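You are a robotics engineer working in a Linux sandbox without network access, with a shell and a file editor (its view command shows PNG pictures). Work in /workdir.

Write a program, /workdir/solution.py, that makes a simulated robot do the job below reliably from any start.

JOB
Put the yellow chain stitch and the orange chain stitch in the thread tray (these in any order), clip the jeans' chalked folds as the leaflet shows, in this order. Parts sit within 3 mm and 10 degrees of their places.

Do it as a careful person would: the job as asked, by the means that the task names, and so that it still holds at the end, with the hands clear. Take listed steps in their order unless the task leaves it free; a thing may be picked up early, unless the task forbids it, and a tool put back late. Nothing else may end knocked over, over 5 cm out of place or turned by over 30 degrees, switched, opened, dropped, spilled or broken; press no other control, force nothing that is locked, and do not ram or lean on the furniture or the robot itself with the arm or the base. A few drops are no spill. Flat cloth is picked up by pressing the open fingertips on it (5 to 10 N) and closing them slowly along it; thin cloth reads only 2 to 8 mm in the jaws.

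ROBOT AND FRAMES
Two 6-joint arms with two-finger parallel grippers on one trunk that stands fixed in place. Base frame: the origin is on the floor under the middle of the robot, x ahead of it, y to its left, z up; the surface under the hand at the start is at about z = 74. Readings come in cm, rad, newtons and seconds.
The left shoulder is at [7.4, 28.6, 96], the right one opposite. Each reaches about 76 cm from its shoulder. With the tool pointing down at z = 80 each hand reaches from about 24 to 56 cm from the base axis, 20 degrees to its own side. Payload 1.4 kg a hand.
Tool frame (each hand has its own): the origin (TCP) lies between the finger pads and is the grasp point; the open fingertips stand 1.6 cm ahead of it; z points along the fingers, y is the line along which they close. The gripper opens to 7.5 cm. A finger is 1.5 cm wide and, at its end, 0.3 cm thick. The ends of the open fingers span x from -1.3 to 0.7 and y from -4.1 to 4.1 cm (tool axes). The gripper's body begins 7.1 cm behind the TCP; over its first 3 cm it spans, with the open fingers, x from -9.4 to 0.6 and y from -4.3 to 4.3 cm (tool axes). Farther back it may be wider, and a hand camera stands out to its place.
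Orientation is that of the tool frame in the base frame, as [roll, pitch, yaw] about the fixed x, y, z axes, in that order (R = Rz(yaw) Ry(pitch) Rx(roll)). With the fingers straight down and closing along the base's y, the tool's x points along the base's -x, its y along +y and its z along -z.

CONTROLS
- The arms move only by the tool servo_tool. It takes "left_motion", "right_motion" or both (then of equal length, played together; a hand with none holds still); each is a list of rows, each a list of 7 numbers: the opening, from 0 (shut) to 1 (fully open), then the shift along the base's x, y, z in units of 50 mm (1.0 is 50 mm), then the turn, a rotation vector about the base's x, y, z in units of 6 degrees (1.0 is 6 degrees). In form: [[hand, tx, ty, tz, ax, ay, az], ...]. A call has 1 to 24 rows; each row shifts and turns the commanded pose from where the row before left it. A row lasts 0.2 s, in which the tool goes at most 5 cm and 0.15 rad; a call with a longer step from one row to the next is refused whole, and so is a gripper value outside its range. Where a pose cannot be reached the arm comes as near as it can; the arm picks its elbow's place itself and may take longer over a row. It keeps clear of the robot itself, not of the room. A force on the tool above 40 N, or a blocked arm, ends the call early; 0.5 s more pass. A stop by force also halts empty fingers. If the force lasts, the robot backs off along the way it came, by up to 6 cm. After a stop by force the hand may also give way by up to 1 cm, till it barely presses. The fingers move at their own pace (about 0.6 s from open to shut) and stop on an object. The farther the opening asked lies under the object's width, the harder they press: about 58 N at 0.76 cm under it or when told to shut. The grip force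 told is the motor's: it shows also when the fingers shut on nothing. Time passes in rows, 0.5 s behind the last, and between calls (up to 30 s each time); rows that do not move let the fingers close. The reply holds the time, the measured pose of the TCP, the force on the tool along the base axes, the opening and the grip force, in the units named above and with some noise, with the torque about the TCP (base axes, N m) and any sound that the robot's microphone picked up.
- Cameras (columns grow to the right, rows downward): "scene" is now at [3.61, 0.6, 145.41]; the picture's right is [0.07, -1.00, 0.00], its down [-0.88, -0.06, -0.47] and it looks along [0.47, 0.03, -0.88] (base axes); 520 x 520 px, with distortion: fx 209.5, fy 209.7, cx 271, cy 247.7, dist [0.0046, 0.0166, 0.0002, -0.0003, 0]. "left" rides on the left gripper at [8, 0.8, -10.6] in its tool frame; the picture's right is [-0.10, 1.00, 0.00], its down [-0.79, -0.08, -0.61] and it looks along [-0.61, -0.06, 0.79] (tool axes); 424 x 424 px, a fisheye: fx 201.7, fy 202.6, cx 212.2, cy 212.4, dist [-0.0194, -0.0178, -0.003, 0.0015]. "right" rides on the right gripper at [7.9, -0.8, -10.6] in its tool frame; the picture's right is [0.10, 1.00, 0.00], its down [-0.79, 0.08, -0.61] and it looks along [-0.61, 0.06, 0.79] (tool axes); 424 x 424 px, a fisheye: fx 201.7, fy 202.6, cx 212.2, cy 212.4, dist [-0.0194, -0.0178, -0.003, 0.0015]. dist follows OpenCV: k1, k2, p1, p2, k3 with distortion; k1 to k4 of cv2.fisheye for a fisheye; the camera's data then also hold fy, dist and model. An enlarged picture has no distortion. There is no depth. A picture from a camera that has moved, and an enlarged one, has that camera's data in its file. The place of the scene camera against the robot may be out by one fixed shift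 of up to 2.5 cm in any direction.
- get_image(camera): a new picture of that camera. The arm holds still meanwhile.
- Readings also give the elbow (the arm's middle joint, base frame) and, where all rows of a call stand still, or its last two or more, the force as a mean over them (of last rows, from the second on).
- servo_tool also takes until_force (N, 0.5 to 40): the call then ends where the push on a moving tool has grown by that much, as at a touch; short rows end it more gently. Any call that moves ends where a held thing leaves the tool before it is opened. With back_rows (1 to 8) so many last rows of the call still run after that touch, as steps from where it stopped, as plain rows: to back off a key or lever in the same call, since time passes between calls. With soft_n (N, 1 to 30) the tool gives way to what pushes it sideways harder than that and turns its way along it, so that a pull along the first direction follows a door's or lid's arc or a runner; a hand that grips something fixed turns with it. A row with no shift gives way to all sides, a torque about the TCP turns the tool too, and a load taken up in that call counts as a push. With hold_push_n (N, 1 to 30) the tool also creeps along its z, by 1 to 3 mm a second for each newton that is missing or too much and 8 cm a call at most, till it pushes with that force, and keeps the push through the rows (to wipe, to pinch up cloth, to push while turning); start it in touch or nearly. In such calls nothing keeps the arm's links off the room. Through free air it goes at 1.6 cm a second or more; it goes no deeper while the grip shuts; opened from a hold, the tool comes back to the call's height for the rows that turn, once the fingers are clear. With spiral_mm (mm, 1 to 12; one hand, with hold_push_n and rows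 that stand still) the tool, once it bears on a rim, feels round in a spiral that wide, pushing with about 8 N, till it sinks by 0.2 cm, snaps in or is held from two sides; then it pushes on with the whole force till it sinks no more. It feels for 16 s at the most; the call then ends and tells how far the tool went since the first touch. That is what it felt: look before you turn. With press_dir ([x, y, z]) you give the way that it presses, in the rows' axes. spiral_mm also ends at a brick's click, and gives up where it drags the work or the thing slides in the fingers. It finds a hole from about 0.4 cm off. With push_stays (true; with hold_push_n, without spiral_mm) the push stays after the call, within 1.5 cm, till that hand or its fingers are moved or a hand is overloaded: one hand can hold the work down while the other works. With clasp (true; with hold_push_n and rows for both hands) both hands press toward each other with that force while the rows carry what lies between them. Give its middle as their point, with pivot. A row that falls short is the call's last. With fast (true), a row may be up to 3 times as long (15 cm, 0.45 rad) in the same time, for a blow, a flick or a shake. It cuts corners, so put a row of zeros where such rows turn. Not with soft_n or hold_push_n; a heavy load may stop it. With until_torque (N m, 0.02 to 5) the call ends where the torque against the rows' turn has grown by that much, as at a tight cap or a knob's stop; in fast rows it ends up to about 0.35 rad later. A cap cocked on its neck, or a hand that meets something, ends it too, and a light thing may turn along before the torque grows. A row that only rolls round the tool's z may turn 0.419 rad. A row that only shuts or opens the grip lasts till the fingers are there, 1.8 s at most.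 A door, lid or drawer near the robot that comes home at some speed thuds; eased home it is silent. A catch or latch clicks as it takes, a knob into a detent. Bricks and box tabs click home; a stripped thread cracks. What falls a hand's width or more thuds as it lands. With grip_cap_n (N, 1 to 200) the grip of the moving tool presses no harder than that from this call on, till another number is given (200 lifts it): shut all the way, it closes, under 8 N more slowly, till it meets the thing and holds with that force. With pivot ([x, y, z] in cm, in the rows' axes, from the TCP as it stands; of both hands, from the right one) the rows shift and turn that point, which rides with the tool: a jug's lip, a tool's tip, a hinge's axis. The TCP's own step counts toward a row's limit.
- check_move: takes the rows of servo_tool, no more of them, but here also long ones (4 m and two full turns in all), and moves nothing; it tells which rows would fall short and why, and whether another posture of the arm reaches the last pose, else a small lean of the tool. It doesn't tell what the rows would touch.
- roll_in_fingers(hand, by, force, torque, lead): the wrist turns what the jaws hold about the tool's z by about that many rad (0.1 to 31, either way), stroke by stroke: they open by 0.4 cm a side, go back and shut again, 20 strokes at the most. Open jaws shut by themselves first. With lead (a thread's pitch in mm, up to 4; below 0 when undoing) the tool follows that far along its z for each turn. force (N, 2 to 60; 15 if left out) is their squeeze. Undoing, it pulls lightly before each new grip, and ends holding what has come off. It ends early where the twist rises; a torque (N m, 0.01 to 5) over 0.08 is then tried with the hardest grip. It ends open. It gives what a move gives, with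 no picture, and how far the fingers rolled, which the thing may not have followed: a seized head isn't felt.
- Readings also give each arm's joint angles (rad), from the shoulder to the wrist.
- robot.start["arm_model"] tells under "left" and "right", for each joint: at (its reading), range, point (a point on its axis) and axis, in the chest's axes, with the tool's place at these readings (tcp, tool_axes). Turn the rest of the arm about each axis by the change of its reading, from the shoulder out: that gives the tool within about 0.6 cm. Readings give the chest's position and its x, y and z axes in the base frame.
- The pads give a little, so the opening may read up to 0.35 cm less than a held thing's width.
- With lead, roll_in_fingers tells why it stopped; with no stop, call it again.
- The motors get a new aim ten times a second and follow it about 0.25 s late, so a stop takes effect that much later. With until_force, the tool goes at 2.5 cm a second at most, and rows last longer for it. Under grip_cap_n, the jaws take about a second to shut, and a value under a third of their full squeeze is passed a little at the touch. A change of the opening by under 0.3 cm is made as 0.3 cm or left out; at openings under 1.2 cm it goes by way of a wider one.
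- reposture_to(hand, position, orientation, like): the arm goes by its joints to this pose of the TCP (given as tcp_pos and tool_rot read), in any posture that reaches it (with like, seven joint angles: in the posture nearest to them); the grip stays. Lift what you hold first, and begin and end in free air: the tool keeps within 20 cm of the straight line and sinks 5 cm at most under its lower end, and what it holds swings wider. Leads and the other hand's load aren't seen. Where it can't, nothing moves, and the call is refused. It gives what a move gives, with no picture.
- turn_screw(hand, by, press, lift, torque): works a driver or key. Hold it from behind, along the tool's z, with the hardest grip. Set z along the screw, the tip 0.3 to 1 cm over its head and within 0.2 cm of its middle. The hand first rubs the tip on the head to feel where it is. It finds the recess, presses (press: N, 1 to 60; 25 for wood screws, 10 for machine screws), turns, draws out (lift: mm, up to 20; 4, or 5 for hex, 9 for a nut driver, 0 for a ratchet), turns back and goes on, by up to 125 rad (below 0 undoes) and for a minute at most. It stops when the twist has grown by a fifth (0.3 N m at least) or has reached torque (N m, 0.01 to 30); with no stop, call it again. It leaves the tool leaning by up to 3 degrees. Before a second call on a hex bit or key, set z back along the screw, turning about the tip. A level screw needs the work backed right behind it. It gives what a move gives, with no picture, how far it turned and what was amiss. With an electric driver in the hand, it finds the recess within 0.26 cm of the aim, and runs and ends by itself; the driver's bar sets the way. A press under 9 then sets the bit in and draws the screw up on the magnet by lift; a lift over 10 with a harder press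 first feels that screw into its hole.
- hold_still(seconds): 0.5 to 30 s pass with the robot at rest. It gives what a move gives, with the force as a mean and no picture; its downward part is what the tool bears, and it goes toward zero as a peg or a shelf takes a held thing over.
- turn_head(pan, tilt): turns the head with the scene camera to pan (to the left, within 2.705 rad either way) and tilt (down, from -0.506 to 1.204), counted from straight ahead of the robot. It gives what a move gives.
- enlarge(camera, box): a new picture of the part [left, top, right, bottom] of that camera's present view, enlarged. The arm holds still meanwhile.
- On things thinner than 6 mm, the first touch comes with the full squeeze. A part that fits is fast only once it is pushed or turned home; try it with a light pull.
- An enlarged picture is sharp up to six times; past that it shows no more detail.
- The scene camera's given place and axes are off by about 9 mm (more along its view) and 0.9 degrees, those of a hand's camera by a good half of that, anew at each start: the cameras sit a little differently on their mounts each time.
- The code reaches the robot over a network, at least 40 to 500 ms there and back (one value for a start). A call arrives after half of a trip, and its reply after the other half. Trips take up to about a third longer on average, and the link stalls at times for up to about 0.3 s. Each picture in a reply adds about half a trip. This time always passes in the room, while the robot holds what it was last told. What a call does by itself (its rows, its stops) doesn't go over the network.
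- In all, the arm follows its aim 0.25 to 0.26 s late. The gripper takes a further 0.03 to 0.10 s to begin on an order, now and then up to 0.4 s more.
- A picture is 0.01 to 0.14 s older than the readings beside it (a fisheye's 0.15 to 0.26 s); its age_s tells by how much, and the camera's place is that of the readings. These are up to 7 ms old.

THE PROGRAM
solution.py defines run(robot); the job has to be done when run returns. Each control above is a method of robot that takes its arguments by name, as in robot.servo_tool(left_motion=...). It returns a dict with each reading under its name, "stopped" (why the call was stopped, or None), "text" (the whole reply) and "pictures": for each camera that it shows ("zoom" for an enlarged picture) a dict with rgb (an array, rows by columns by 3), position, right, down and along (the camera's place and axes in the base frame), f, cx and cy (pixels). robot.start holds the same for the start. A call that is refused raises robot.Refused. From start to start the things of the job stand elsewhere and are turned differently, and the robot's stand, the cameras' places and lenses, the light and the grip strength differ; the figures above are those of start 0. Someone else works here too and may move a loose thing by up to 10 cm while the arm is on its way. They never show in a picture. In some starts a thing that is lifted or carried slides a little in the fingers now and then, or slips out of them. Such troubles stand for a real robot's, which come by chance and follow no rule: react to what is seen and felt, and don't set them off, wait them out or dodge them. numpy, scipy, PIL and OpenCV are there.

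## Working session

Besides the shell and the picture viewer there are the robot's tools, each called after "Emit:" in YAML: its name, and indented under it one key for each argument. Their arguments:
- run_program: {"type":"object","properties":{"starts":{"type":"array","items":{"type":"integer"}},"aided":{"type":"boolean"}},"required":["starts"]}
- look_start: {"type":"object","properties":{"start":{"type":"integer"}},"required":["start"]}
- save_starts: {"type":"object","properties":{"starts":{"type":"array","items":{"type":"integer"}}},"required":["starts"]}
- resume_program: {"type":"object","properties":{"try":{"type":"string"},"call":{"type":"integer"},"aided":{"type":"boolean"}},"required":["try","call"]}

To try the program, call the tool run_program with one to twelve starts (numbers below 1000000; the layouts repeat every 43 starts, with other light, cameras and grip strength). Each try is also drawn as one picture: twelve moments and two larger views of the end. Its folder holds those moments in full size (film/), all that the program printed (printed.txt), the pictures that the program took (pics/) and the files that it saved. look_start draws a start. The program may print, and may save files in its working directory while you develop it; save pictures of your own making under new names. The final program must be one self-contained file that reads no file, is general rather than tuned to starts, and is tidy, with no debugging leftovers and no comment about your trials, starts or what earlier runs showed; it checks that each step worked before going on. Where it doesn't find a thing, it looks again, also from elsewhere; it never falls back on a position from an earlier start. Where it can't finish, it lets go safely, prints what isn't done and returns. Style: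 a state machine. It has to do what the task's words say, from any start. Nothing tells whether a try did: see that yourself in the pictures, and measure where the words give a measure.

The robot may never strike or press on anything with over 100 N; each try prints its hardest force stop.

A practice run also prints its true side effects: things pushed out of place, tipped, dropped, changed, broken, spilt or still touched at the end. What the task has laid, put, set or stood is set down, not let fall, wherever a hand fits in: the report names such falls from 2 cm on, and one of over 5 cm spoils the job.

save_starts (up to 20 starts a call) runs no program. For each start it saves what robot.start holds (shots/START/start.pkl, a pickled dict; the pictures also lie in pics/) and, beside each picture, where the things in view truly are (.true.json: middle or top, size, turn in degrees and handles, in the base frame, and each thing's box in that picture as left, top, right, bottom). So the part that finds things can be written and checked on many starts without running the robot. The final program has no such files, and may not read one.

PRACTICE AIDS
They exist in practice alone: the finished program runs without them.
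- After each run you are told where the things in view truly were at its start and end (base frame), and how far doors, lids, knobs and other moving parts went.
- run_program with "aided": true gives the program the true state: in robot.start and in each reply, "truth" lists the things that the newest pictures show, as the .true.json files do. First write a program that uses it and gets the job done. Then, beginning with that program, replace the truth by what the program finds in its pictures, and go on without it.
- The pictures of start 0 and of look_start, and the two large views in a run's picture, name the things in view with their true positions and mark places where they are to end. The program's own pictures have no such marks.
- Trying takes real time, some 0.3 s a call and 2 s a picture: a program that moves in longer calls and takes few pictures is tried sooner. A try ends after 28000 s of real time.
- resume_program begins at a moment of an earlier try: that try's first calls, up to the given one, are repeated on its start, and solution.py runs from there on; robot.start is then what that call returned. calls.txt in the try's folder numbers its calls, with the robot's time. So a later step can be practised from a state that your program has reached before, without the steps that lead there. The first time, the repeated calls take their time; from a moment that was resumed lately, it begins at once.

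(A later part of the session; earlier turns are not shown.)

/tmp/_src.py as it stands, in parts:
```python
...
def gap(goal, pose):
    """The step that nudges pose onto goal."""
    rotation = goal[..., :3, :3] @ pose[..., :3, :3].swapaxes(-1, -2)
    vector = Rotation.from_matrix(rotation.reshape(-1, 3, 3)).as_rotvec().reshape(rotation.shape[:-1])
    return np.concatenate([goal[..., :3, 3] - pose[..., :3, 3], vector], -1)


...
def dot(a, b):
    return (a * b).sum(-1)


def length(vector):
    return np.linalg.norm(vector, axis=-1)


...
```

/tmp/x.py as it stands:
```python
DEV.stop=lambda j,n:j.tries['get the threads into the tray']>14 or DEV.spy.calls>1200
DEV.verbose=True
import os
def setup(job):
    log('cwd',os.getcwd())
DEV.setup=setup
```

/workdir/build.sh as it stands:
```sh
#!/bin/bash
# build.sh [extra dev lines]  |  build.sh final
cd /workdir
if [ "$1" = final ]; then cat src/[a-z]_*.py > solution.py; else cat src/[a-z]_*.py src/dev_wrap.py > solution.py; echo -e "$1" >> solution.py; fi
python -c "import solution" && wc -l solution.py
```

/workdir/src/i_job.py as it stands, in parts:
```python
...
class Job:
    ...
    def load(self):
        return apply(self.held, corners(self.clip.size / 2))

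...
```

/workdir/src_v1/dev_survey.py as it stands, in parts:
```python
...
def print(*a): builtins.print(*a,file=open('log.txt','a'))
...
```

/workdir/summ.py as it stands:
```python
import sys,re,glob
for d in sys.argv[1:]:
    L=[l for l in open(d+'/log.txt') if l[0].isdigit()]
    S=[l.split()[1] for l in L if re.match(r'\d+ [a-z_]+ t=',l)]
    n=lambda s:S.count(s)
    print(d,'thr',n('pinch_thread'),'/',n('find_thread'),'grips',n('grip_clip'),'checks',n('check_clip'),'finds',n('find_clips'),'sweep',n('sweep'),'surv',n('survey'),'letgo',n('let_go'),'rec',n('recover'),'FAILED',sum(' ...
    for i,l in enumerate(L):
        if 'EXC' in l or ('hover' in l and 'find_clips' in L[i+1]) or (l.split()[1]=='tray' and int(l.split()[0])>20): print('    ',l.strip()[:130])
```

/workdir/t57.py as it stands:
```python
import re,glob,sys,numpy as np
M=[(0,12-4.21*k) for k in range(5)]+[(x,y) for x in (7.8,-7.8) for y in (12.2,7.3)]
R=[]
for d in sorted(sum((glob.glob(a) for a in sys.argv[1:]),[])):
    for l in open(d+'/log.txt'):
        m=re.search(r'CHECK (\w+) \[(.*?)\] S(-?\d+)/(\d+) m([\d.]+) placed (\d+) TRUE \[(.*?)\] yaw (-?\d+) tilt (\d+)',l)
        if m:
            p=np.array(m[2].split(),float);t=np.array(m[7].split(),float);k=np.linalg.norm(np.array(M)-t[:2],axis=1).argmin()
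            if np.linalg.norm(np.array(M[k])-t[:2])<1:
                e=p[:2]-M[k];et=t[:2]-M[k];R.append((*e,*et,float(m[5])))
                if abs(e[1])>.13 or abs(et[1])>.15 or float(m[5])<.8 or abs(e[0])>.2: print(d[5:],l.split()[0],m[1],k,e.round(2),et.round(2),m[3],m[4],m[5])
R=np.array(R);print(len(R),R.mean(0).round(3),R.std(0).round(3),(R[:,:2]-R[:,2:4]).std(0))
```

```bash
cd /workdir && cat > t63.py <<'E'
import pickle,glob,numpy as np,solution as S
np.set_printoptions(precision=2,suppress=True,linewidth=220)
R=[]
for f in sorted(glob.glob('runs/03[1-6]*/moves.pkl')):
    A=pickle.load(open(f,'rb'))
    for side in('left','right'):
        M=[m for m in A if m['side']==side]
        for i in range(1,len(M)-1):
            if M[i]['n']==0 and M[i-1]['n']>0:
                j=i
                while j<len(M) and M[j]['n']==0: j+=1
                if j==len(M): continue
                a=S.gap(M[i-1]['command'],M[j-1]['read']);b=S.gap(M[j]['command'],M[j]['read'])
                R.append((f[5:-10],M[i]['call'],M[i]['state'],M[j]['state'],a,b,np.array(M[j-1]['F']),M[i]['q'][3],M[j]['n']))
print(len(R))
a=np.array([r[4] for r in R]);b=np.array([r[5] for r in R]);F=np.array([r[6] for r in R])
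la=S.length(a[:,:3]);lf=S.length(F)
for lo,hi in((0,.3),(.3,.5),(.5,.7),(.7,1),(1,1.3),(1.3,1.6),(1.6,9)):
    k=(la>=lo)&(la<hi);print('lead',lo,hi,k.sum(),'slope',(S.dot(a[k,:3],b[k,:3]).sum()/(la[k]**2).sum()).round(2))
for lo,hi in((0,3),(3,5),(5,7),(7,10),(10,15),(15,99)):
    k=(lf>=lo)&(lf<hi);print('F',lo,hi,k.sum(),'slope',(S.dot(a[k,:3],b[k,:3]).sum()/(la[k]**2).sum()).round(2))
for i in np.argsort(-S.length(b[:,:3]))[:25]:
    r=R[i];print(*r[:4],r[4][:3],r[5][:3],r[6],r[7],r[8])
E
python t63.py
```

```text
2776
lead 0 0.3 1505 slope -0.4
lead 0.3 0.5 607 slope -0.38
lead 0.5 0.7 406 slope -0.28
lead 0.7 1 219 slope -0.41
lead 1 1.3 20 slope -0.46
lead 1.3 1.6 0 slope nan
lead 1.6 9 5 slope -0.12
F 0 3 2698 slope -0.06
F 3 5 73 slope 0.02
F 5 7 4 slope 0.03
F 7 10 0 slope nan
F 10 15 0 slope nan
F 15 99 1 slope -1.32
036_start190 67 lift_thread lay_thread [ 0.33 -0.19  1.74] [-0.59  0.08 -2.29] [-16.9  -0.6  -7.8] 0.396 56
033_start61 108 find_thread find_thread [0.18 0.33 0.35] [-2.18 -0.55 -0.67] [1.4 0.2 0.4] 0.927 44
033_start61 114 find_thread find_clips [-2.18 -0.55 -0.68] [1.9  0.5  0.17] [-5.8 -1.8 -2.4] 0.55 19
031_start62 602 reach_clip let_go [ 3.75 -8.63 14.94] [ 0.84 -0.36  0.72] [ 4.5 -1.   2.4] 2.484 6
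034_start186 462 feed_clip feed_clip [-0.04  0.42 -0.28] [ 0.25 -0.11  1.09] [-0.2  0.2  0.9] 0.853 2
033_start104 390 feed_clip feed_clip [-0.13 -0.07 -0.37] [0.23 0.21 1.06] [0.1 0.  0.8] 0.965 2
031_start66 637 sweep sweep [-0.04 -0.16 -0.6 ] [-0.99 -0.44  0.02] [ 0.3 -0.2  0.8] 2.131 10
031_start62 550 reach_clip let_go [ 3.83 -9.45 15.31] [ 0.94 -0.12  0.4 ] [ 4.2 -0.6  1.3] 2.496 6
031_start62 594 reach_clip let_go [ 3.87 -9.84 15.96] [0.91 0.   0.36] [ 0.7 -0.6  1.1] 2.519 6
033_start62 490 reach_clip let_go [-0.87  0.25 -0.93] [ 0.89 -0.24  0.19] [ 2.7 -1.1  1.7] 2.487 6
036_start190 76 find_thread let_go [-10.95  13.49 -12.2 ] [ 0.84 -0.17  0.38] [-0.2 -0.3 -2.7] 0.59 6
034_start184 394 feed_clip feed_clip [-0.03  0.2  -0.27] [ 0.34 -0.03  0.85] [0.3 0.5 0. ] 1.438 2
031_start62 557 reach_clip let_go [ 3.71 -8.91 14.92] [ 0.65 -0.27  0.58] [ 2.3 -0.4  1.7] 2.487 6
031_start62 543 reach_clip let_go [ 3.63 -8.72 15.08] [ 0.81 -0.34  0.22] [ 5.1 -1.5  2.7] 2.491 6
031_start62 564 reach_clip let_go [ 3.78 -9.22 15.79] [ 0.74 -0.1   0.5 ] [ 2.5 -1.5  1.2] 2.506 6
035_start192 120 reach_thread pinch_thread [-0.13 -0.1  -0.56] [-0.04  0.05 -0.9 ] [ 0.  -0.2  0.8] 1.285 7
034_start181 93 lift_thread lay_thread [ 0.18 -0.15  0.44] [-0.4   0.26 -0.76] [ 1.2  1.5 -0.6] 0.867 45
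031_start62 578 reach_clip let_go [ 3.69 -8.98 14.86] [ 0.71 -0.17  0.51] [ 3.1 -2.1  2. ] 2.485 6
034_start174 347 feed_clip feed_clip [-0.02 -0.1  -0.33] [0.19 0.15 0.86] [-0.3  0.1  0.5] 0.747 2
031_start61 370 feed_clip feed_clip [-0.16 -0.19 -0.03] [0.08 0.15 0.84] [0.4 0.2 0. ] 0.934 2
031_start65 585 feed_clip feed_clip [-0.14 -0.03 -0.27] [0.09 0.18 0.83] [-0.3  0.   1.2] 0.668 2
031_start62 529 reach_clip let_go [ 3.65 -9.83 15.93] [ 0.77 -0.22  0.27] [ 2.1 -0.7  0.9] 2.531 6
031_start71 89 lift_thread lay_thread [-0.   -0.06  0.75] [-0.22  0.17 -0.76] [ 0.9  0.8 -0.3] 0.934 45
036_start184 120 lift_thread lay_thread [ 0.01 -0.22  0.3 ] [ 0.02  0.16 -0.79] [-0.5  0.3 -0.3] 1.162 48
035_start181 67 lift_thread lay_thread [ 0.14 -0.04  0.22] [-0.21  0.13 -0.77] [ 1.  -0.3 -1.1] 0.908 47/workdir/t63.py:19: RuntimeWarning: invalid value encountered in scalar divide
  k=(la>=lo)&(la<hi);print('lead',lo,hi,k.sum(),'slope',(S.dot(a[k,:3],b[k,:3]).sum()/(la[k]**2).sum()).round(2))
/workdir/t63.py:21: RuntimeWarning: invalid value encountered in scalar divide
  k=(lf>=lo)&(lf<hi);print('F',lo,hi,k.sum(),'slope',(S.dot(a[k,:3],b[k,:3]).sum()/(la[k]**2).sum()).round(2))
```

```bash
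cd /workdir && for s in 186 179 193 189; do echo == $s; grep -E "CHECK|goal|JUDGE|EXC|JEANS|back_off" runs/034_start$s/log.txt | cut -c1-110 | paste -sd' ' | sed 's/  */ /g; s/ \([0-9]* goal\)/\n\1/g' | cut -c1-210; done
```

```text
== 186
153 goal red [-11.5 1. 80. ] S30/0 m1.00 179 CHECK red [-11.5 1.07 80. ] S31/0 m0.97 placed 0
189 goal red [ 0.01 12. 80. ] S-90/0 m1.00 219 CHECK red [-0.02 12.09 80. ] S-91/3 m0.94 placed 1
227 goal red [-11.5 1. 80. ] S30/0 m1.00 251 CHECK red [-11.47 1.04 79.96] S31/1 m0.97 placed 1
262 goal red [ 0.01 7.79 80. ] S-90/0 m1.00 293 CHECK red [-0. 7.72 79.97] S-90/1 m0.97 placed 2
302 goal red [ 0.01 3.58 80. ] S90/0 m1.00 331 CHECK red [ 0.06 3.69 79.93] S90/2 m0.96 placed 3
341 goal red [ 0.01 -0.63 80. ] S90/0 m1.00 372 CHECK red [ 0.02 -0.58 79.93] S88/1 m0.97 placed 4
382 goal red [ 0.01 -4.83 80. ] S90/0 m1.00 415 CHECK red [ 0.02 -4.82 79.97] S91/1 m0.97 placed 5
423 goal green [-11. -6. 79.5] S30/0 m1.00 451 CHECK green [-10.91 -5.98 79.44] S30/1 m0.80 placed 5
461 goal green [ 7.81 12.2 79.5 ] S90/0 m1.00 496 CHECK green [ 7.75 12.28 79.52] S88/2 m0.84 placed 6
507 goal green [-11. -6. 79.5] S-150/0 m1.00 534 CHECK green [-10.88 -6.04 79.44] S-150/1 m0.78 placed 6
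544 goal green [ 7.83 7.3 79.5 ] S-90/0 m1.00 575 CHECK green [ 7.83 7.36 79.49] S-89/2 m0.93 placed 7
584 goal green [-7.76 12.21 79.5 ] S90/0 m1.00 615 CHECK green [-7.74 12.3 79.41] S89/2 m0.87 placed 8
625 goal green [ -6. -13. 78.35] L-60n m1.00 652 CHECK green [ -6.17 -12.62 78.52] L-54n m0.03 placed 8
671 goal green [-7.76 7.31 79.5 ] S90/0 m1.00 698 CHECK green [-7.73 7.23 79.46] S90/1 m0.93 placed 9 
== 179
162 goal red [-0.01 12. 80. ] S90/0 m1.00 194 CHECK red [ 0.03 12.15 79.98] S90/2 m0.94 placed 1
204 goal red [-0. 7.79 80. ] S90/0 m1.00 233 CHECK red [ 0.06 7.83 79.95] S90/0 m0.97 placed 2
242 goal red [-0. 3.58 80. ] S90/0 m1.00 270 CHECK red [ 0.04 3.61 79.98] S91/0 m0.97 placed 3
281 goal red [ 0.01 -0.63 80. ] S90/0 m1.00 313 CHECK red [ 0.04 -0.72 79.96] S89/0 m0.98 placed 4
321 goal red [-0. -4.84 80. ] S90/0 m1.00 352 CHECK red [ 0.05 -4.82 80.01] S89/1 m0.98 placed 5
361 goal green [-11. -6. 79.5] S-90/0 m1.00 387 CHECK green [-10.9 -5.96 79.43] S-92/1 m0.93 placed 5
395 goal green [ 7.8 12.2 79.5] S-90/0 m1.00 423 CHECK green [ 7.79 12.25 79.48] S-89/1 m0.91 placed 6
431 goal green [-11. -6. 79.5] S90/0 m1.00 455 CHECK green [-10.93 -5.97 79.44] S89/1 m0.93 placed 6
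463 goal green [ 7.8 7.3 79.5] S90/0 m1.00 492 CHECK green [ 7.8 7.32 79.49] S92/1 m0.93 placed 7
501 goal green [-7.79 12.2 79.5 ] S-90/0 m1.00 529 CHECK green [-7.73 12.31 79.47] S-90/1 m0.90 placed 8
538 goal green [-7.8 7.3 79.5] S-90/0 m1.00 568 CHECK green [-7.75 7.36 79.51] S-89/1 m0.94 placed 9 
== 193
153 goal red [ 0.01 12.01 80. ] S-90/0 m1.00 179 CHECK red [-0.01 11.95 80.14] S-88/1 m0.97 placed 1
188 goal red [ 0.01 7.79 80. ] S90/0 m1.00 222 CHECK red [ 0.06 7.89 80.04] S90/1 m0.94 placed 2
232 goal red [ 0.01 3.58 80. ] S90/0 m1.00 264 CHECK red [ 0.03 3.56 80.03] S90/0 m0.95 placed 3
272 goal red [ 0.01 -0.63 80. ] S90/0 m1.00 300 CHECK red [ 0.06 -0.57 80.06] S89/1 m0.96 placed 4
309 goal red [ 0.01 -4.84 80. ] S90/0 m1.00 338 CHECK red [ 0.06 -4.83 80.04] S89/1 m0.98 placed 5
348 goal green [-11. -6. 79.5] S90/0 m1.00 372 CHECK green [-10.95 -5.98 79.49] S90/0 m0.84 placed 5
381 goal green [ 7.82 12.2 79.5 ] S90/0 m1.00 412 CHECK green [ 7.82 12.28 79.55] S92/0 m0.94 placed 6
424 goal green [-11. -6. 79.5] S-90/0 m1.00 450 CHECK green [-11.01 -5.99 79.47] S-90/0 m0.84 placed 6
459 goal green [ 7.82 7.29 79.5 ] S-90/0 m1.00 487 CHECK green [ 7.82 7.28 79.48] S-88/0 m0.90 placed 7
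497 goal green [-7.78 12.21 79.5 ] S-90/0 m1.00 529 CHECK green [-7.72 12.34 79.51] S-90/0 m0.91 placed 8
537 goal green [-7.78 7.3 79.5 ] S-90/0 m1.00 567 CHECK green [-7.76 7.34 79.52] S-90/1 m0.84 placed 9 
== 189
150 goal red [ 0.01 12. 80. ] S90/0 m1.00 179 CHECK red [ 0.03 12.17 79.86] S87/3 m0.92 placed 1
187 goal red [ 0.01 7.79 80. ] S90/0 m1.00 219 CHECK red [-0.03 7.82 80. ] S94/2 m0.96 placed 2
227 goal red [ 0.01 3.58 80. ] S90/0 m1.00 256 CHECK red [ 0.03 3.58 79.97] S89/0 m0.99 placed 3
264 goal red [ 0.01 -0.62 80. ] S90/0 m1.00 293 CHECK red [ 0.02 -0.63 80.03] S88/0 m0.99 placed 4 302 EXC Blocked('stopped in row 5 (right hand): the held thing left the tool; the commanded pose is now the
321 goal red [ 0.01 -4.84 80. ] S-90/0 m1.00 351 CHECK red [ 0.04 -4.83 80.05] S-91/1 m0.98 placed 5
361 goal green [ 7.82 12.2 79.5 ] S90/0 m1.00 387 CHECK green [ 7.8 12.19 79.43] S88/1 m0.90 placed 6
397 goal green [ 7.82 7.3 79.5 ] S-90/0 m1.00 428 CHECK green [ 7.85 7.29 79.46] S-91/0 m0.98 placed 7
437 goal green [-7.77 12.21 79.5 ] S-90/0 m1.00 467 CHECK green [-7.75 12.25 79.46] S-92/1 m0.94 placed 8
487 goal green [-7.78 7.31 79.5 ] S90/0 m1.00 513 CHECK green [-7.75 7.38 79.49] S90/3 m0.77 placed 9 
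```

```bash
cd /workdir && ./build.sh "$(cat /tmp/x.py)" && cp -r src /tmp/src_036
```

```text
1976 solution.py
```

Emit:
run_program:
  starts: [172,173,175,178,180,181,182,185,188,190,191,194]
  aided: true

```text
start 172: the program ran to its end; ended at 746 s after 526 calls; force stops 0; side effects: none; picture: runs/037_start172/film.png
truly, at the start (base frame, cm): yellow chain stitch middle [39.1, 11.1, 77.5]; tray top [40.5, 36.0, 75.3], turned 0.0 degrees; red fold clip middle [30.5, -19.0, 77.2], turned 0.0 degrees; red fold clip middle [35.5, -19.0, 77.2], turned 0.0 degrees; red fold clip middle [40.5, -19.0, 77.2], turned 0.0 degrees; red fold clip middle [45.5, -19.0, 77.2], turned 0.0 degrees; red fold clip middle [50.5, -19.0, 77.2], turned 0.0 degrees; green dart clip middle [36.1, -32.9, 74.6], turned 22.0 degrees; green dart clip middle [27.4, -29.3, 76.7], turned 57.0 degrees; green dart clip middle [37.9, -23.7, 76.7], turned -175.0 degrees; green dart clip middle [39.3, -34.8, 75.8], turned -157.0 degrees; jeans on the padded form middle [40.5, 4.5, 77.2], turned -90.0 degrees; unpicking board middle [40.5, 6.0, 75.0], turned -90.0 degrees; thread tray middle [40.5, 36.0, 76.0], turned 0.0 degrees
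truly, at the end (base frame, cm): yellow chain stitch middle [40.2, 36.8, 75.4]; tray top [40.5, 36.0, 75.3], turned 0.0 degrees; orange chain stitch middle [41.4, 36.3, 75.4]; red fold clip middle [40.5, 18.1, 80.0], turned 90.0 degrees; red fold clip middle [40.5, 1.2, 80.0], turned 90.0 degrees; red fold clip middle [40.5, 5.4, 80.0], turned 90.0 degrees; red fold clip middle [40.5, 9.7, 80.0], turned 90.0 degrees; red fold clip middle [40.5, 13.9, 80.0], turned 90.0 degrees; green dart clip middle [32.8, 13.2, 79.5], turned 90.0 degrees; green dart clip middle [32.7, 18.1, 79.5], turned -90.0 degrees; green dart clip middle [48.3, 18.3, 79.5], turned -90.0 degrees; green dart clip middle [48.3, 13.3, 79.5], turned -90.0 degrees; thread tray middle [40.5, 36.0, 76.0], turned 0.0 degrees

start 173: the program ran to its end; ended at 941 s after 580 calls; force stops 0; side effects: none; picture: runs/037_start173/film.png
truly, at the start (base frame, cm): tray top [50.5, 21.0, 75.3], turned 0.0 degrees; red fold clip middle [40.5, -34.0, 77.2], turned 0.0 degrees; red fold clip middle [45.5, -34.0, 77.2], turned 0.0 degrees; red fold clip middle [50.5, -34.0, 77.2], turned 0.0 degrees; red fold clip middle [55.5, -34.0, 77.2], turned 0.0 degrees; red fold clip middle [60.5, -34.0, 77.2], turned 0.0 degrees; green dart clip middle [46.8, -48.7, 75.8], turned -22.0 degrees; green dart clip middle [52.9, -38.4, 76.7], turned 166.0 degrees; green dart clip middle [41.1, -50.4, 75.8], turned -2.0 degrees; green dart clip middle [59.8, -47.9, 74.6], turned -53.0 degrees; jeans on the padded form middle [50.5, -10.5, 77.2], turned -90.0 degrees; unpicking board middle [50.5, -9.0, 75.0], turned -90.0 degrees; thread tray middle [50.5, 21.0, 76.0], turned 0.0 degrees
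truly, at the end (base frame, cm): yellow chain stitch middle [51.2, 22.7, 75.4]; tray top [50.5, 21.0, 75.3], turned 0.0 degrees; orange chain stitch middle [50.2, 20.7, 75.4]; red fold clip middle [50.6, -5.3, 80.0], turned 90.0 degrees; red fold clip middle [50.5, -1.1, 80.0], turned 90.0 degrees; red fold clip middle [50.5, 3.2, 80.0], turned 90.0 degrees; red fold clip middle [50.5, -9.6, 80.0], turned 90.0 degrees; red fold clip middle [50.6, -13.7, 80.0], turned 90.0 degrees; green dart clip middle [58.3, -1.7, 79.5], turned 90.0 degrees; green dart clip middle [42.7, 3.2, 79.5], turned -90.0 degrees; green dart clip middle [58.3, 3.3, 79.5], turned 89.0 degrees; green dart clip middle [42.7, -1.6, 79.5], turned -90.0 degrees; thread tray middle [50.5, 21.0, 76.0], turned 0.0 degrees

start 175: the program ran to its end; ended at 755 s after 523 calls; force stops 0; side effects: none; picture: runs/037_start175/film.png
truly, at the start (base frame, cm): tray top [45.5, 31.0, 75.3], turned 0.0 degrees; red fold clip middle [35.5, -24.0, 77.2], turned 0.0 degrees; red fold clip middle [40.5, -24.0, 77.2], turned 0.0 degrees; red fold clip middle [45.5, -24.0, 77.2], turned 0.0 degrees; red fold clip middle [50.5, -24.0, 77.2], turned 0.0 degrees; red fold clip middle [55.5, -24.0, 77.2], turned 0.0 degrees; green dart clip middle [30.5, -30.5, 76.7], turned -110.0 degrees; green dart clip middle [55.6, -28.2, 76.7], turned 43.0 degrees; green dart clip middle [30.3, -35.8, 76.7], turned -18.0 degrees; green dart clip middle [33.9, -28.4, 76.7], turned -52.0 degrees; jeans on the padded form middle [45.5, -0.5, 77.2], turned -90.0 degrees; unpicking board middle [45.5, 1.0, 75.0], turned -90.0 degrees; thread tray middle [45.5, 31.0, 76.0], turned 0.0 degrees
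truly, at the end (base frame, cm): yellow chain stitch middle [44.6, 31.0, 75.4]; tray top [45.5, 31.0, 75.3], turned 0.0 degrees; orange chain stitch middle [45.4, 30.9, 75.4]; red fold clip middle [45.5, -3.8, 80.0], turned 90.0 degrees; red fold clip middle [45.5, 4.7, 80.0], turned 90.0 degrees; red fold clip middle [45.6, 13.2, 80.0], turned 90.0 degrees; red fold clip middle [45.5, 8.9, 80.0], turned 90.0 degrees; red fold clip middle [45.5, 0.4, 80.0], turned 90.0 degrees; green dart clip middle [53.3, 8.3, 79.5], turned -90.0 degrees; green dart clip middle [37.7, 13.2, 79.5], turned 91.0 degrees; green dart clip middle [37.7, 8.3, 79.5], turned 90.0 degrees; green dart clip middle [53.4, 13.2, 79.5], turned -90.0 degrees; thread tray middle [45.5, 31.0, 76.0], turned 0.0 degrees

start 178: the program ran to its end; ended at 802 s after 569 calls; force stops 1, the hardest at 40 N; side effects: none; picture: runs/037_start178/film.png
truly, at the start (base frame, cm): yellow chain stitch middle [34.1, -3.9, 77.5]; tray top [35.5, 21.0, 75.3], turned 0.0 degrees; orange chain stitch middle [36.9, -3.9, 77.5]; red fold clip middle [25.5, -34.0, 77.2], turned 0.0 degrees; red fold clip middle [30.5, -34.0, 77.2], turned 0.0 degrees; red fold clip middle [35.5, -34.0, 77.2], turned 0.0 degrees; red fold clip middle [40.5, -34.0, 77.2], turned 0.0 degrees; red fold clip middle [45.5, -34.0, 77.2], turned 0.0 degrees; green dart clip middle [21.4, -42.8, 76.7], turned 14.0 degrees; green dart clip middle [33.9, -48.6, 74.6], turned 66.0 degrees; green dart clip middle [48.5, -36.6, 76.7], turned 65.0 degrees; green dart clip middle [38.3, -38.8, 76.7], turned -10.0 degrees; jeans on the padded form middle [35.5, -10.5, 77.2], turned -90.0 degrees; unpicking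 board middle [35.5, -9.0, 75.0], turned -90.0 degrees; thread tray middle [35.5, 21.0, 76.0], turned 0.0 degrees; taking-in leaflet middle [66.2, -15.9, 87.3], turned -92.0 degrees
truly, at the end (base frame, cm): yellow chain stitch middle [35.4, 21.5, 75.4]; tray top [35.5, 21.0, 75.3], turned 0.0 degrees; orange chain stitch middle [35.1, 20.6, 75.4]; red fold clip middle [35.5, -13.8, 80.0], turned 90.0 degrees; red fold clip middle [35.6, -9.6, 80.0], turned 90.0 degrees; red fold clip middle [35.6, -5.4, 80.0], turned 90.0 degrees; red fold clip middle [35.6, -1.1, 80.0], turned 90.0 degrees; red fold clip middle [35.6, 3.1, 80.0], turned 90.0 degrees; green dart clip middle [27.7, 3.4, 79.5], turned 91.0 degrees; green dart clip middle [27.8, -1.7, 79.5], turned 90.0 degrees; green dart clip middle [43.4, 3.2, 79.5], turned 90.0 degrees; green dart clip middle [43.3, -1.7, 79.5], turned 90.0 degrees; thread tray middle [35.5, 21.0, 76.0], turned 0.0 degrees; small blue jeans middle [59.9, 43.4, 77.0], its own corners (two of the hem, then the upper outer ends) [[59.2, 44.5, 74.2], [51.6, 43.7, 74.6], [49.6, 38.0, 75.6], [59.3, 49.3, 80.1]], the middle of its top edge [60.2, 42.1, 77.6], 22% lying open; jeans on the padded form middle [35.5, -10.5, 77.2], turned -90.0 degrees; unpicking board middle [35.5, -9.0, 75.0], turned -90.0 degrees

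start 180: the program ran to its end; ended at 756 s after 554 calls; force stops 0; side effects: none; picture: runs/037_start180/film.png
truly, at the start (base frame, cm): yellow chain stitch middle [39.1, 11.1, 77.5]; tray top [40.5, 36.0, 75.3], turned 0.0 degrees; red fold clip middle [30.5, -19.0, 77.2], turned 0.0 degrees; red fold clip middle [35.5, -19.0, 77.2], turned 0.0 degrees; red fold clip middle [40.5, -19.0, 77.2], turned 0.0 degrees; red fold clip middle [45.5, -19.0, 77.2], turned 0.0 degrees; red fold clip middle [50.5, -19.0, 77.2], turned 0.0 degrees; green dart clip middle [46.8, -40.8, 75.8], turned -92.0 degrees; green dart clip middle [44.0, -32.1, 75.8], turned 94.0 degrees; green dart clip middle [53.3, -18.9, 76.7], turned 2.0 degrees; green dart clip middle [26.6, -28.2, 76.7], turned 96.0 degrees; jeans on the padded form middle [40.5, 4.5, 77.2], turned -90.0 degrees; unpicking board middle [40.5, 6.0, 75.0], turned -90.0 degrees; thread tray middle [40.5, 36.0, 76.0], turned 0.0 degrees
truly, at the end (base frame, cm): yellow chain stitch middle [39.9, 37.8, 75.4]; tray top [40.5, 36.0, 75.3], turned 0.0 degrees; orange chain stitch middle [40.2, 36.3, 75.4]; red fold clip middle [40.6, 18.0, 80.0], turned 90.0 degrees; red fold clip middle [40.6, 13.8, 80.0], turned 90.0 degrees; red fold clip middle [40.5, 5.4, 80.0], turned 90.0 degrees; red fold clip middle [40.6, 9.7, 80.0], turned 90.0 degrees; red fold clip middle [40.5, 1.2, 80.0], turned 90.0 degrees; green dart clip middle [48.3, 13.3, 79.5], turned 89.0 degrees; green dart clip middle [32.8, 13.4, 79.5], turned -89.0 degrees; green dart clip middle [32.7, 18.2, 79.5], turned 91.0 degrees; green dart clip middle [48.4, 18.2, 79.5], turned 90.0 degrees; thread tray middle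 [40.5, 36.0, 76.0], turned 0.0 degrees

start 181: the program ran to its end; ended at 861 s after 598 calls; force stops 0; side effects: none; picture: runs/037_start181/film.png
truly, at the start (base frame, cm): tray top [50.5, 36.0, 75.3], turned 0.0 degrees; red fold clip middle [40.5, -19.0, 77.2], turned 0.0 degrees; red fold clip middle [45.5, -19.0, 77.2], turned 0.0 degrees; red fold clip middle [50.5, -19.0, 77.2], turned 0.0 degrees; red fold clip middle [55.5, -19.0, 77.2], turned 0.0 degrees; red fold clip middle [60.5, -19.0, 77.2], turned 0.0 degrees; green dart clip middle [57.2, -22.6, 76.7], turned -87.0 degrees; green dart clip middle [63.6, -32.3, 75.8], turned 90.0 degrees; green dart clip middle [37.8, -30.0, 76.7], turned 174.0 degrees; green dart clip middle [56.3, -40.3, 75.8], turned -18.0 degrees; jeans on the padded form middle [50.5, 4.5, 77.2], turned -90.0 degrees; unpicking board middle [50.5, 6.0, 75.0], turned -90.0 degrees
truly, at the end (base frame, cm): yellow chain stitch middle [49.7, 35.9, 75.4]; tray top [50.5, 36.0, 75.3], turned 0.0 degrees; orange chain stitch middle [48.6, 34.6, 75.4]; red fold clip middle [50.6, 18.2, 80.0], turned 90.0 degrees; red fold clip middle [50.6, 13.8, 80.0], turned -90.0 degrees; red fold clip middle [50.6, 9.7, 80.0], turned 90.0 degrees; red fold clip middle [50.5, 5.4, 80.0], turned 90.0 degrees; red fold clip middle [50.6, 1.2, 80.0], turned 90.0 degrees; green dart clip middle [42.7, 18.3, 79.5], turned -90.0 degrees; green dart clip middle [42.8, 13.3, 79.5], turned 90.0 degrees; green dart clip middle [58.4, 18.2, 79.5], turned -91.0 degrees; green dart clip middle [58.4, 13.3, 79.5], turned 90.0 degrees; thread tray middle [50.5, 36.0, 76.0], turned 0.0 degrees

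start 182: the program ran to its end; ended at 772 s after 578 calls; force stops 0; side effects: none; picture: runs/037_start182/film.png
truly, at the start (base frame, cm): tray top [45.5, 21.0, 75.3], turned 0.0 degrees; red fold clip middle [35.5, -34.0, 77.2], turned 0.0 degrees; red fold clip middle [40.5, -34.0, 77.2], turned 0.0 degrees; red fold clip middle [45.5, -34.0, 77.2], turned 0.0 degrees; red fold clip middle [50.5, -34.0, 77.2], turned 0.0 degrees; red fold clip middle [55.5, -34.0, 77.2], turned 0.0 degrees; green dart clip middle [37.5, -48.5, 74.6], turned 121.0 degrees; green dart clip middle [45.1, -51.7, 75.8], turned -6.0 degrees; green dart clip middle [56.4, -42.9, 76.7], turned -134.0 degrees; green dart clip middle [29.8, -40.3, 76.7], turned 145.0 degrees; jeans on the padded form middle [45.5, -10.5, 77.2], turned -90.0 degrees; unpicking board middle [45.5, -9.0, 75.0], turned -90.0 degrees; thread tray middle [45.5, 21.0, 76.0], turned 0.0 degrees
truly, at the end (base frame, cm): yellow chain stitch middle [44.5, 23.2, 75.4]; tray top [45.5, 21.0, 75.3], turned 0.0 degrees; orange chain stitch middle [44.4, 22.1, 75.4]; red fold clip middle [45.5, -13.8, 80.0], turned 90.0 degrees; red fold clip middle [45.5, -1.2, 80.0], turned 90.0 degrees; red fold clip middle [45.5, 3.2, 80.0], turned 89.0 degrees; red fold clip middle [45.6, -5.4, 80.0], turned 90.0 degrees; red fold clip middle [45.5, -9.6, 80.0], turned 90.0 degrees; green dart clip middle [37.7, -1.7, 79.5], turned 89.0 degrees; green dart clip middle [53.3, 3.2, 79.5], turned 89.0 degrees; green dart clip middle [37.8, 3.3, 79.5], turned -90.0 degrees; green dart clip middle [53.4, -1.7, 79.5], turned 90.0 degrees; thread tray middle [45.5, 21.0, 76.0], turned 0.0 degrees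; jeans on the padded form middle [45.5, -10.5, 77.2], turned -90.0 degrees

start 185: the program ran to its end; ended at 899 s after 654 calls; force stops 0; side effects: none; picture: runs/037_start185/film.png
truly, at the start (base frame, cm): tray top [50.5, 31.0, 75.3], turned 0.0 degrees; red fold clip middle [40.5, -24.0, 77.2], turned 0.0 degrees; red fold clip middle [45.5, -24.0, 77.2], turned 0.0 degrees; red fold clip middle [50.5, -24.0, 77.2], turned 0.0 degrees; red fold clip middle [55.5, -24.0, 77.2], turned 0.0 degrees; red fold clip middle [60.5, -24.0, 77.2], turned 0.0 degrees; green dart clip middle [37.0, -29.9, 76.7], turned -32.0 degrees; green dart clip middle [40.2, -35.7, 76.7], turned -90.0 degrees; green dart clip middle [43.4, -41.7, 75.8], turned -135.0 degrees; green dart clip middle [47.5, -40.5, 75.8], turned 111.0 degrees; jeans on the padded form middle [50.5, -0.5, 77.2], turned -90.0 degrees; unpicking board middle [50.5, 1.0, 75.0], turned -90.0 degrees; thread tray middle [50.5, 31.0, 76.0], turned 0.0 degrees
truly, at the end (base frame, cm): yellow chain stitch middle [48.9, 32.0, 75.4]; tray top [50.5, 31.0, 75.3], turned 0.0 degrees; orange chain stitch middle [51.7, 31.3, 75.4]; red fold clip middle [50.5, 0.4, 80.0], turned 90.0 degrees; red fold clip middle [50.5, 13.1, 80.0], turned -90.0 degrees; red fold clip middle [50.6, 9.0, 80.0], turned 90.0 degrees; red fold clip middle [50.5, -3.9, 80.0], turned 90.0 degrees; red fold clip middle [50.5, 4.6, 80.0], turned 90.0 degrees; green dart clip middle [42.7, 8.3, 79.5], turned 91.0 degrees; green dart clip middle [42.8, 13.0, 79.5], turned 90.0 degrees; green dart clip middle [58.3, 13.3, 79.5], turned -90.0 degrees; green dart clip middle [58.3, 8.4, 79.5], turned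 -90.0 degrees; thread tray middle [50.5, 31.0, 76.0], turned 0.0 degrees

start 188: the program ran to its end; ended at 962 s after 530 calls; force stops 0; side effects: none; picture: runs/037_start188/film.png
truly, at the start (base frame, cm): tray top [45.5, 41.0, 75.3], turned 0.0 degrees; red fold clip middle [35.5, -14.0, 77.2], turned 0.0 degrees; red fold clip middle [40.5, -14.0, 77.2], turned 0.0 degrees; red fold clip middle [45.5, -14.0, 77.2], turned 0.0 degrees; red fold clip middle [50.5, -14.0, 77.2], turned 0.0 degrees; red fold clip middle [55.5, -14.0, 77.2], turned 0.0 degrees; green dart clip middle [36.6, -28.0, 74.6], turned 115.0 degrees; green dart clip middle [37.3, -20.0, 76.7], turned -70.0 degrees; green dart clip middle [56.0, -24.6, 76.7], turned 142.0 degrees; green dart clip middle [32.4, -18.0, 76.7], turned 10.0 degrees; jeans on the padded form middle [45.5, 9.5, 77.2], turned -90.0 degrees; unpicking board middle [45.5, 11.0, 75.0], turned -90.0 degrees; thread tray middle [45.5, 41.0, 76.0], turned 0.0 degrees
truly, at the end (base frame, cm): yellow chain stitch middle [44.1, 42.9, 75.4]; tray top [45.5, 41.0, 75.3], turned 0.0 degrees; orange chain stitch middle [44.3, 39.8, 75.4]; red fold clip middle [45.5, 23.0, 80.0], turned -90.0 degrees; red fold clip middle [45.5, 18.9, 80.0], turned -90.0 degrees; red fold clip middle [45.5, 10.4, 80.0], turned 90.0 degrees; red fold clip middle [45.5, 14.6, 80.0], turned 90.0 degrees; red fold clip middle [45.5, 6.2, 80.0], turned 90.0 degrees; green dart clip middle [37.7, 18.3, 79.5], turned 90.0 degrees; green dart clip middle [53.3, 18.2, 79.5], turned -90.0 degrees; green dart clip middle [37.7, 23.3, 79.5], turned -90.0 degrees; green dart clip middle [53.3, 23.2, 79.5], turned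 90.0 degrees; thread tray middle [45.5, 41.0, 76.0], turned 0.0 degrees; jeans on the padded form middle [45.5, 9.5, 77.2], turned -90.0 degrees

start 190: the program ran to its end; ended at 1071 s after 730 calls; force stops 0; side effects: none; picture: runs/037_start190/film.png
truly, at the start (base frame, cm): tray top [55.5, 31.0, 75.3], turned 0.0 degrees; red fold clip middle [45.5, -24.0, 77.2], turned 0.0 degrees; red fold clip middle [50.5, -24.0, 77.2], turned 0.0 degrees; red fold clip middle [55.5, -24.0, 77.2], turned 0.0 degrees; red fold clip middle [60.5, -24.0, 77.2], turned 0.0 degrees; red fold clip middle [65.5, -24.0, 77.2], turned 0.0 degrees; green dart clip middle [45.9, -27.0, 76.7], turned 125.0 degrees; green dart clip middle [54.5, -39.6, 75.8], turned -133.0 degrees; green dart clip middle [59.6, -37.9, 74.6], turned -5.0 degrees; green dart clip middle [47.9, -35.8, 76.7], turned 39.0 degrees; jeans on the padded form middle [55.5, -0.5, 77.2], turned -90.0 degrees; unpicking board middle [55.5, 1.0, 75.0], turned -90.0 degrees; thread tray middle [55.5, 31.0, 76.0], turned 0.0 degrees
truly, at the end (base frame, cm): yellow chain stitch middle [54.7, 32.9, 75.4]; tray top [55.5, 31.0, 75.3], turned 0.0 degrees; orange chain stitch middle [54.8, 31.3, 75.4]; red fold clip middle [55.5, 4.7, 80.0], turned -90.0 degrees; red fold clip middle [55.6, 13.1, 80.0], turned 90.0 degrees; red fold clip middle [55.6, 8.8, 80.0], turned 90.0 degrees; red fold clip middle [55.6, 0.3, 80.0], turned 90.0 degrees; red fold clip middle [55.6, -3.8, 80.0], turned 89.0 degrees; green dart clip middle [63.4, 8.2, 79.5], turned -90.0 degrees; green dart clip middle [47.8, 13.3, 79.5], turned -90.0 degrees; green dart clip middle [47.8, 8.3, 79.5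], turned 90.0 degrees; green dart clip middle [63.4, 13.2, 79.5], turned 90.0 degrees; thread tray middle [55.5, 31.0, 76.0], turned 0.0 degrees

start 191: the program ran to its end; ended at 820 s after 542 calls; force stops 0; side effects: none; picture: runs/037_start191/film.png
truly, at the start (base frame, cm): yellow chain stitch middle [34.1, 6.1, 77.5]; tray top [35.5, 31.0, 75.3], turned 0.0 degrees; orange chain stitch middle [36.9, 6.1, 77.5]; red fold clip middle [25.5, -24.0, 77.2], turned 0.0 degrees; red fold clip middle [30.5, -24.0, 77.2], turned 0.0 degrees; red fold clip middle [35.5, -24.0, 77.2], turned 0.0 degrees; red fold clip middle [40.5, -24.0, 77.2], turned 0.0 degrees; red fold clip middle [45.5, -24.0, 77.2], turned 0.0 degrees; green dart clip middle [30.6, -42.8, 75.8], turned 137.0 degrees; green dart clip middle [21.6, -32.0, 76.7], turned -27.0 degrees; green dart clip middle [34.4, -27.9, 76.7], turned 138.0 degrees; green dart clip middle [40.5, -39.6, 75.8], turned -86.0 degrees; jeans on the padded form middle [35.5, -0.5, 77.2], turned -90.0 degrees; unpicking board middle [35.5, 1.0, 75.0], turned -90.0 degrees; thread tray middle [35.5, 31.0, 76.0], turned 0.0 degrees; taking-in leaflet middle [70.2, -1.5, 87.3], turned -90.0 degrees
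truly, at the end (base frame, cm): yellow chain stitch middle [35.2, 32.5, 75.4]; tray top [35.5, 31.0, 75.3], turned 0.0 degrees; orange chain stitch middle [36.1, 32.3, 75.4]; red fold clip middle [35.5, -3.8, 80.0], turned 90.0 degrees; red fold clip middle [35.5, 0.4, 80.0], turned 90.0 degrees; red fold clip middle [35.5, 4.6, 80.0], turned -90.0 degrees; red fold clip middle [35.5, 8.9, 80.0], turned 90.0 degrees; red fold clip middle [35.5, 13.2, 80.0], turned 90.0 degrees; green dart clip middle [27.7, 13.4, 79.5], turned -90.0 degrees; green dart clip middle [27.7, 8.3, 79.5], turned 90.0 degrees; green dart clip middle [43.3, 8.4, 79.5], turned -90.0 degrees; green dart clip middle [43.3, 13.1, 79.5], turned 90.0 degrees; thread tray middle [35.5, 31.0, 76.0], turned 0.0 degrees; small blue jeans middle [59.9, 53.4, 77.0], its own corners (two of the hem, then the upper outer ends) [[59.2, 54.5, 74.2], [51.6, 53.7, 74.6], [49.6, 48.0, 75.6], [59.3, 59.3, 80.1]], the middle of its top edge [60.2, 52.1, 77.6], 22% lying open

start 194: the program ran to its end; ended at 1241 s after 658 calls; force stops 0; side effects: none; picture: runs/037_start194/film.png
truly, at the start (base frame, cm): tray top [50.5, 36.0, 75.3], turned 0.0 degrees; red fold clip middle [40.5, -19.0, 77.2], turned 0.0 degrees; red fold clip middle [45.5, -19.0, 77.2], turned 0.0 degrees; red fold clip middle [50.5, -19.0, 77.2], turned 0.0 degrees; red fold clip middle [55.5, -19.0, 77.2], turned 0.0 degrees; red fold clip middle [60.5, -19.0, 77.2], turned 0.0 degrees; green dart clip middle [53.8, -28.1, 76.7], turned -89.0 degrees; green dart clip middle [40.6, -33.9, 74.6], turned 167.0 degrees; green dart clip middle [62.6, -30.2, 76.7], turned -25.0 degrees; green dart clip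 middle [50.7, -24.7, 76.7], turned -87.0 degrees; jeans on the padded form middle [50.5, 4.5, 77.2], turned -90.0 degrees; unpicking board middle [50.5, 6.0, 75.0], turned -90.0 degrees; thread tray middle [50.5, 36.0, 76.0], turned 0.0 degrees
truly, at the end (base frame, cm): yellow chain stitch middle [48.9, 37.9, 75.4]; tray top [50.5, 36.0, 75.3], turned 0.0 degrees; orange chain stitch middle [50.0, 36.4, 75.4]; red fold clip middle [50.6, 18.1, 80.0], turned 90.0 degrees; red fold clip middle [50.6, 13.8, 80.0], turned -90.0 degrees; red fold clip middle [50.6, 9.7, 80.0], turned 90.0 degrees; red fold clip middle [50.6, 5.4, 80.0], turned 90.0 degrees; red fold clip middle [50.5, 1.2, 80.0], turned 90.0 degrees; green dart clip middle [58.4, 13.3, 79.5], turned -90.0 degrees; green dart clip middle [42.8, 13.3, 79.5], turned -90.0 degrees; green dart clip middle [42.8, 18.4, 79.5], turned 91.0 degrees; green dart clip middle [58.4, 18.3, 79.5], turned -90.0 degrees; thread tray middle [50.5, 36.0, 76.0], turned 0.0 degrees
```

```bash
cd /workdir && python summ.py runs/037_start* | cut -c1-170; python t57.py 'runs/037*'; grep -n -B22 -A14 EXC runs/037_start178/log.txt | cut -c1-210 | head -90
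```

```text
runs/037_start172 thr 2 / 5 grips 10 checks 10 finds 2 sweep 0 surv 1 letgo 0 rec 0 FAILED 2 trays 0 526 END t=744 cpu 63
runs/037_start173 thr 2 / 5 grips 11 checks 11 finds 2 sweep 0 surv 1 letgo 0 rec 0 FAILED 0 trays 2 580 END t=937 cpu 87
runs/037_start175 thr 2 / 5 grips 10 checks 10 finds 2 sweep 0 surv 1 letgo 0 rec 0 FAILED 1 trays 0 523 END t=753 cpu 75
runs/037_start178 thr 2 / 5 grips 12 checks 11 finds 3 sweep 0 surv 1 letgo 1 rec 1 FAILED 1 trays 2 569 END t=799 cpu 75
     337   EXC Blocked('stopped in row 1 (right hand): the force on the tool passed its limit at 40 N (the readings are from after the 
runs/037_start180 thr 2 / 5 grips 10 checks 10 finds 2 sweep 0 surv 1 letgo 0 rec 0 FAILED 1 trays 2 554 END t=754 cpu 74
runs/037_start181 thr 2 / 5 grips 12 checks 12 finds 2 sweep 0 surv 1 letgo 0 rec 0 FAILED 0 trays 2 598 END t=859 cpu 112
runs/037_start182 thr 2 / 5 grips 11 checks 11 finds 2 sweep 0 surv 1 letgo 0 rec 0 FAILED 1 trays 2 578 END t=770 cpu 66
runs/037_start185 thr 2 / 5 grips 13 checks 13 finds 2 sweep 0 surv 1 letgo 0 rec 0 FAILED 0 trays 2 654 END t=897 cpu 123
runs/037_start188 thr 2 / 5 grips 9 checks 9 finds 2 sweep 0 surv 1 letgo 0 rec 0 FAILED 3 trays 2 530 END t=957 cpu 67
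runs/037_start190 thr 2 / 5 grips 15 checks 15 finds 2 sweep 0 surv 1 letgo 0 rec 0 FAILED 0 trays 0 730 END t=1069 cpu 171
runs/037_start191 thr 2 / 5 grips 11 checks 10 finds 3 sweep 0 surv 1 letgo 1 rec 1 FAILED 0 trays 2 542 END t=817 cpu 68
     236   EXC Blocked('stopped in row 5 (right hand): the held thing left the tool; the commanded pose is now the measured one')
runs/037_start194 thr 2 / 5 grips 13 checks 13 finds 2 sweep 0 surv 1 letgo 0 rec 0 FAILED 1 trays 2 658 END t=1236 cpu 126
037_start173 183 red 0 [0.02 0.13] [0.  0.2] 87 3 0.95
037_start175 178 red 0 [0.02 0.17] [0.  0.2] 90 3 0.93
037_start178 455 green 7 [0.06 0.15] [0.  0.2] 90 0 0.95
037_start178 525 green 8 [0.06 0.2 ] [0.  0.3] 89 2 0.62
037_start178 566 green 8 [ 0.07 -0.04] [0.1 0. ] 89 1 0.75
037_start182 386 green 5 [0.09 0.18] [0.  0.2] 89 2 0.91
037_start185 259 red 1 [0.06 0.14] [0.   0.11] 90 1 0.96
037_start185 573 green 7 [0.05 0.19] [0.1 0.2] -90 2 0.88
037_start185 612 green 7 [ 0.06 -0.12] [ 0.1 -0.2] -93 2 0.88
037_start190 649 green 7 [0.07 0.15] [0.1 0.1] 89 1 0.90
037_start191 185 red 0 [0.03 0.17] [0.  0.2] 91 3 0.93
037_start191 469 green 7 [0.09 0.17] [0.  0.1] -90 1 0.91
037_start194 584 green 7 [0.06 0.16] [0.1 0.2] 90 2 0.90
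111 [0.037 0.036 0.02  0.041 0.937] [0.038 0.062 0.04  0.077 0.05 ] [0.0452663  0.03399919]
233-310     shift [-0.02 -0.02 -0.22] -> [-0.04 -4.73 82.58] lead [-0.08 -0.03  0.  ] F [-2.1, -0.2, 0.7] w 1.05
234-310 set_clip t=455
235-313   look right pics [121, 122] OK pred [-0.02  0.04 -0.06  0.05  0.02 -0.02] tries 1
236-314   held [-0.08 -0.    2.02] change [ 0.   -0.01 -0.04  0.08  0.    0.  ] red [-0.03 -4.81 80.51] S90/1 m0.99 TRUE [ 0.  -4.8 80.5] yaw 90 tilt 0
237-315     shift [ 0.   -0.07 -0.45] -> [-0.   -4.71 82.13] lead [-0.04 -0.03 -0.04] F [0.7, -0.1, 0.2] w 1.05
238-316     shift [-0.   -0.   -0.45] -> [ 0.02 -4.71 81.92] lead [-0.06 -0.04 -0.28] F [-1.3, -0.5, 1.0] w 1.05
239-317     shift [-0.   -0.   -0.45] -> [ 0.07 -4.65 81.89] lead [-0.11 -0.1  -0.7 ] F [0.0, 1.0, 3.9] w 1.05
240-318     shift [0.   0.   0.49] -> [ 0.03 -4.65 81.93] lead [-0.07 -0.1  -0.25] F [-0.2, -0.4, 1.7] w 1.05
241-318 release_clip t=461
242-319   grip 2.5 -> 2.44 [ 0.04 -4.69 81.93] h90 t-6
243-320 check_clip t=464
244-323   look right pics [124, 125] OK pred [-0.01  0.08 -0.01 -0.03 -0.05  0.11] tries 1
245-328   overview [126, 127, 128]
246-328   CHECK red [ 0.06 -4.83 80.02] S89/0 m0.97 placed 5 TRUE [ 0.  -4.8 80. ] yaw 90 tilt 0
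247-328 choose_clip t=473
248-328   grasp right [ 12.79 -27.79  78.43] h61 t18 w 1.1 room 1.4 cost 2.4 cpu 0.7
249-328 reach_clip t=473
250-332   look right pics [129, 130] OK pred [-0.11 -0.1   0.02  0.17  0.11 -0.13] tries 1
251-332   hover green [ 12.9  -27.64  76.7 ] S65/0 m0.97 TRUE [ 13.  -27.6  76.7] yaw 65 tilt 0
252-332 grip_clip t=482
253-334     shift [-0.12 -0.02 -0.15] -> [ 12.74 -27.75  78.28] lead [-0.06 -0.06  0.  ] F [-2.5, 1.3, 0.2] w 2.44
254-335    !! stopped in row 1 (right hand): the force on the tool passed its limit at 40 N (the readings are from after the stop); the commanded pose is now the measured one ['stopped in row 1 (right hand): th
255:337   EXC Blocked('stopped in row 1 (right hand): the force on the tool passed its limit at 40 N (the readings are from after the stop); the commanded pose is now the measured one')
256-337 recover t=490
257-337 let_go t=490
258-338   grip 2.45 -> 2.44 [ 12.89 -27.77  78.38] h61 t18
259-339 find_clips t=493
260-343   overview [131, 132, 133]
261-343 inspect_clips t=498
262-343 choose_clip t=498
263-343   grasp right [ 12.7  -27.46  78.43] h-29 t18 w 1.3 room 1.4 cost 3.3 cpu 0.1
264-343 reach_clip t=498
265-347   look right pics [134, 135] OK pred [-0.03  0.01  0.08  0.05 -0.03 -0.  ] tries 1
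266-347   hover green [ 12.96 -27.46  76.7 ] S62/0 m0.93 TRUE [ 13.  -27.5  76.7] yaw 61 tilt 0
267-347 grip_clip t=506
268-349     shift [-0.15 -0.07 -0.11] -> [ 12.75 -27.45  78.44] lead [-0.2  -0.07 -0.12] F [0.8, -1.0, 1.9] w 2.76
269-350   grip 0 -> 1.23 [ 12.73 -27.47  78.39] h-29 t18
```

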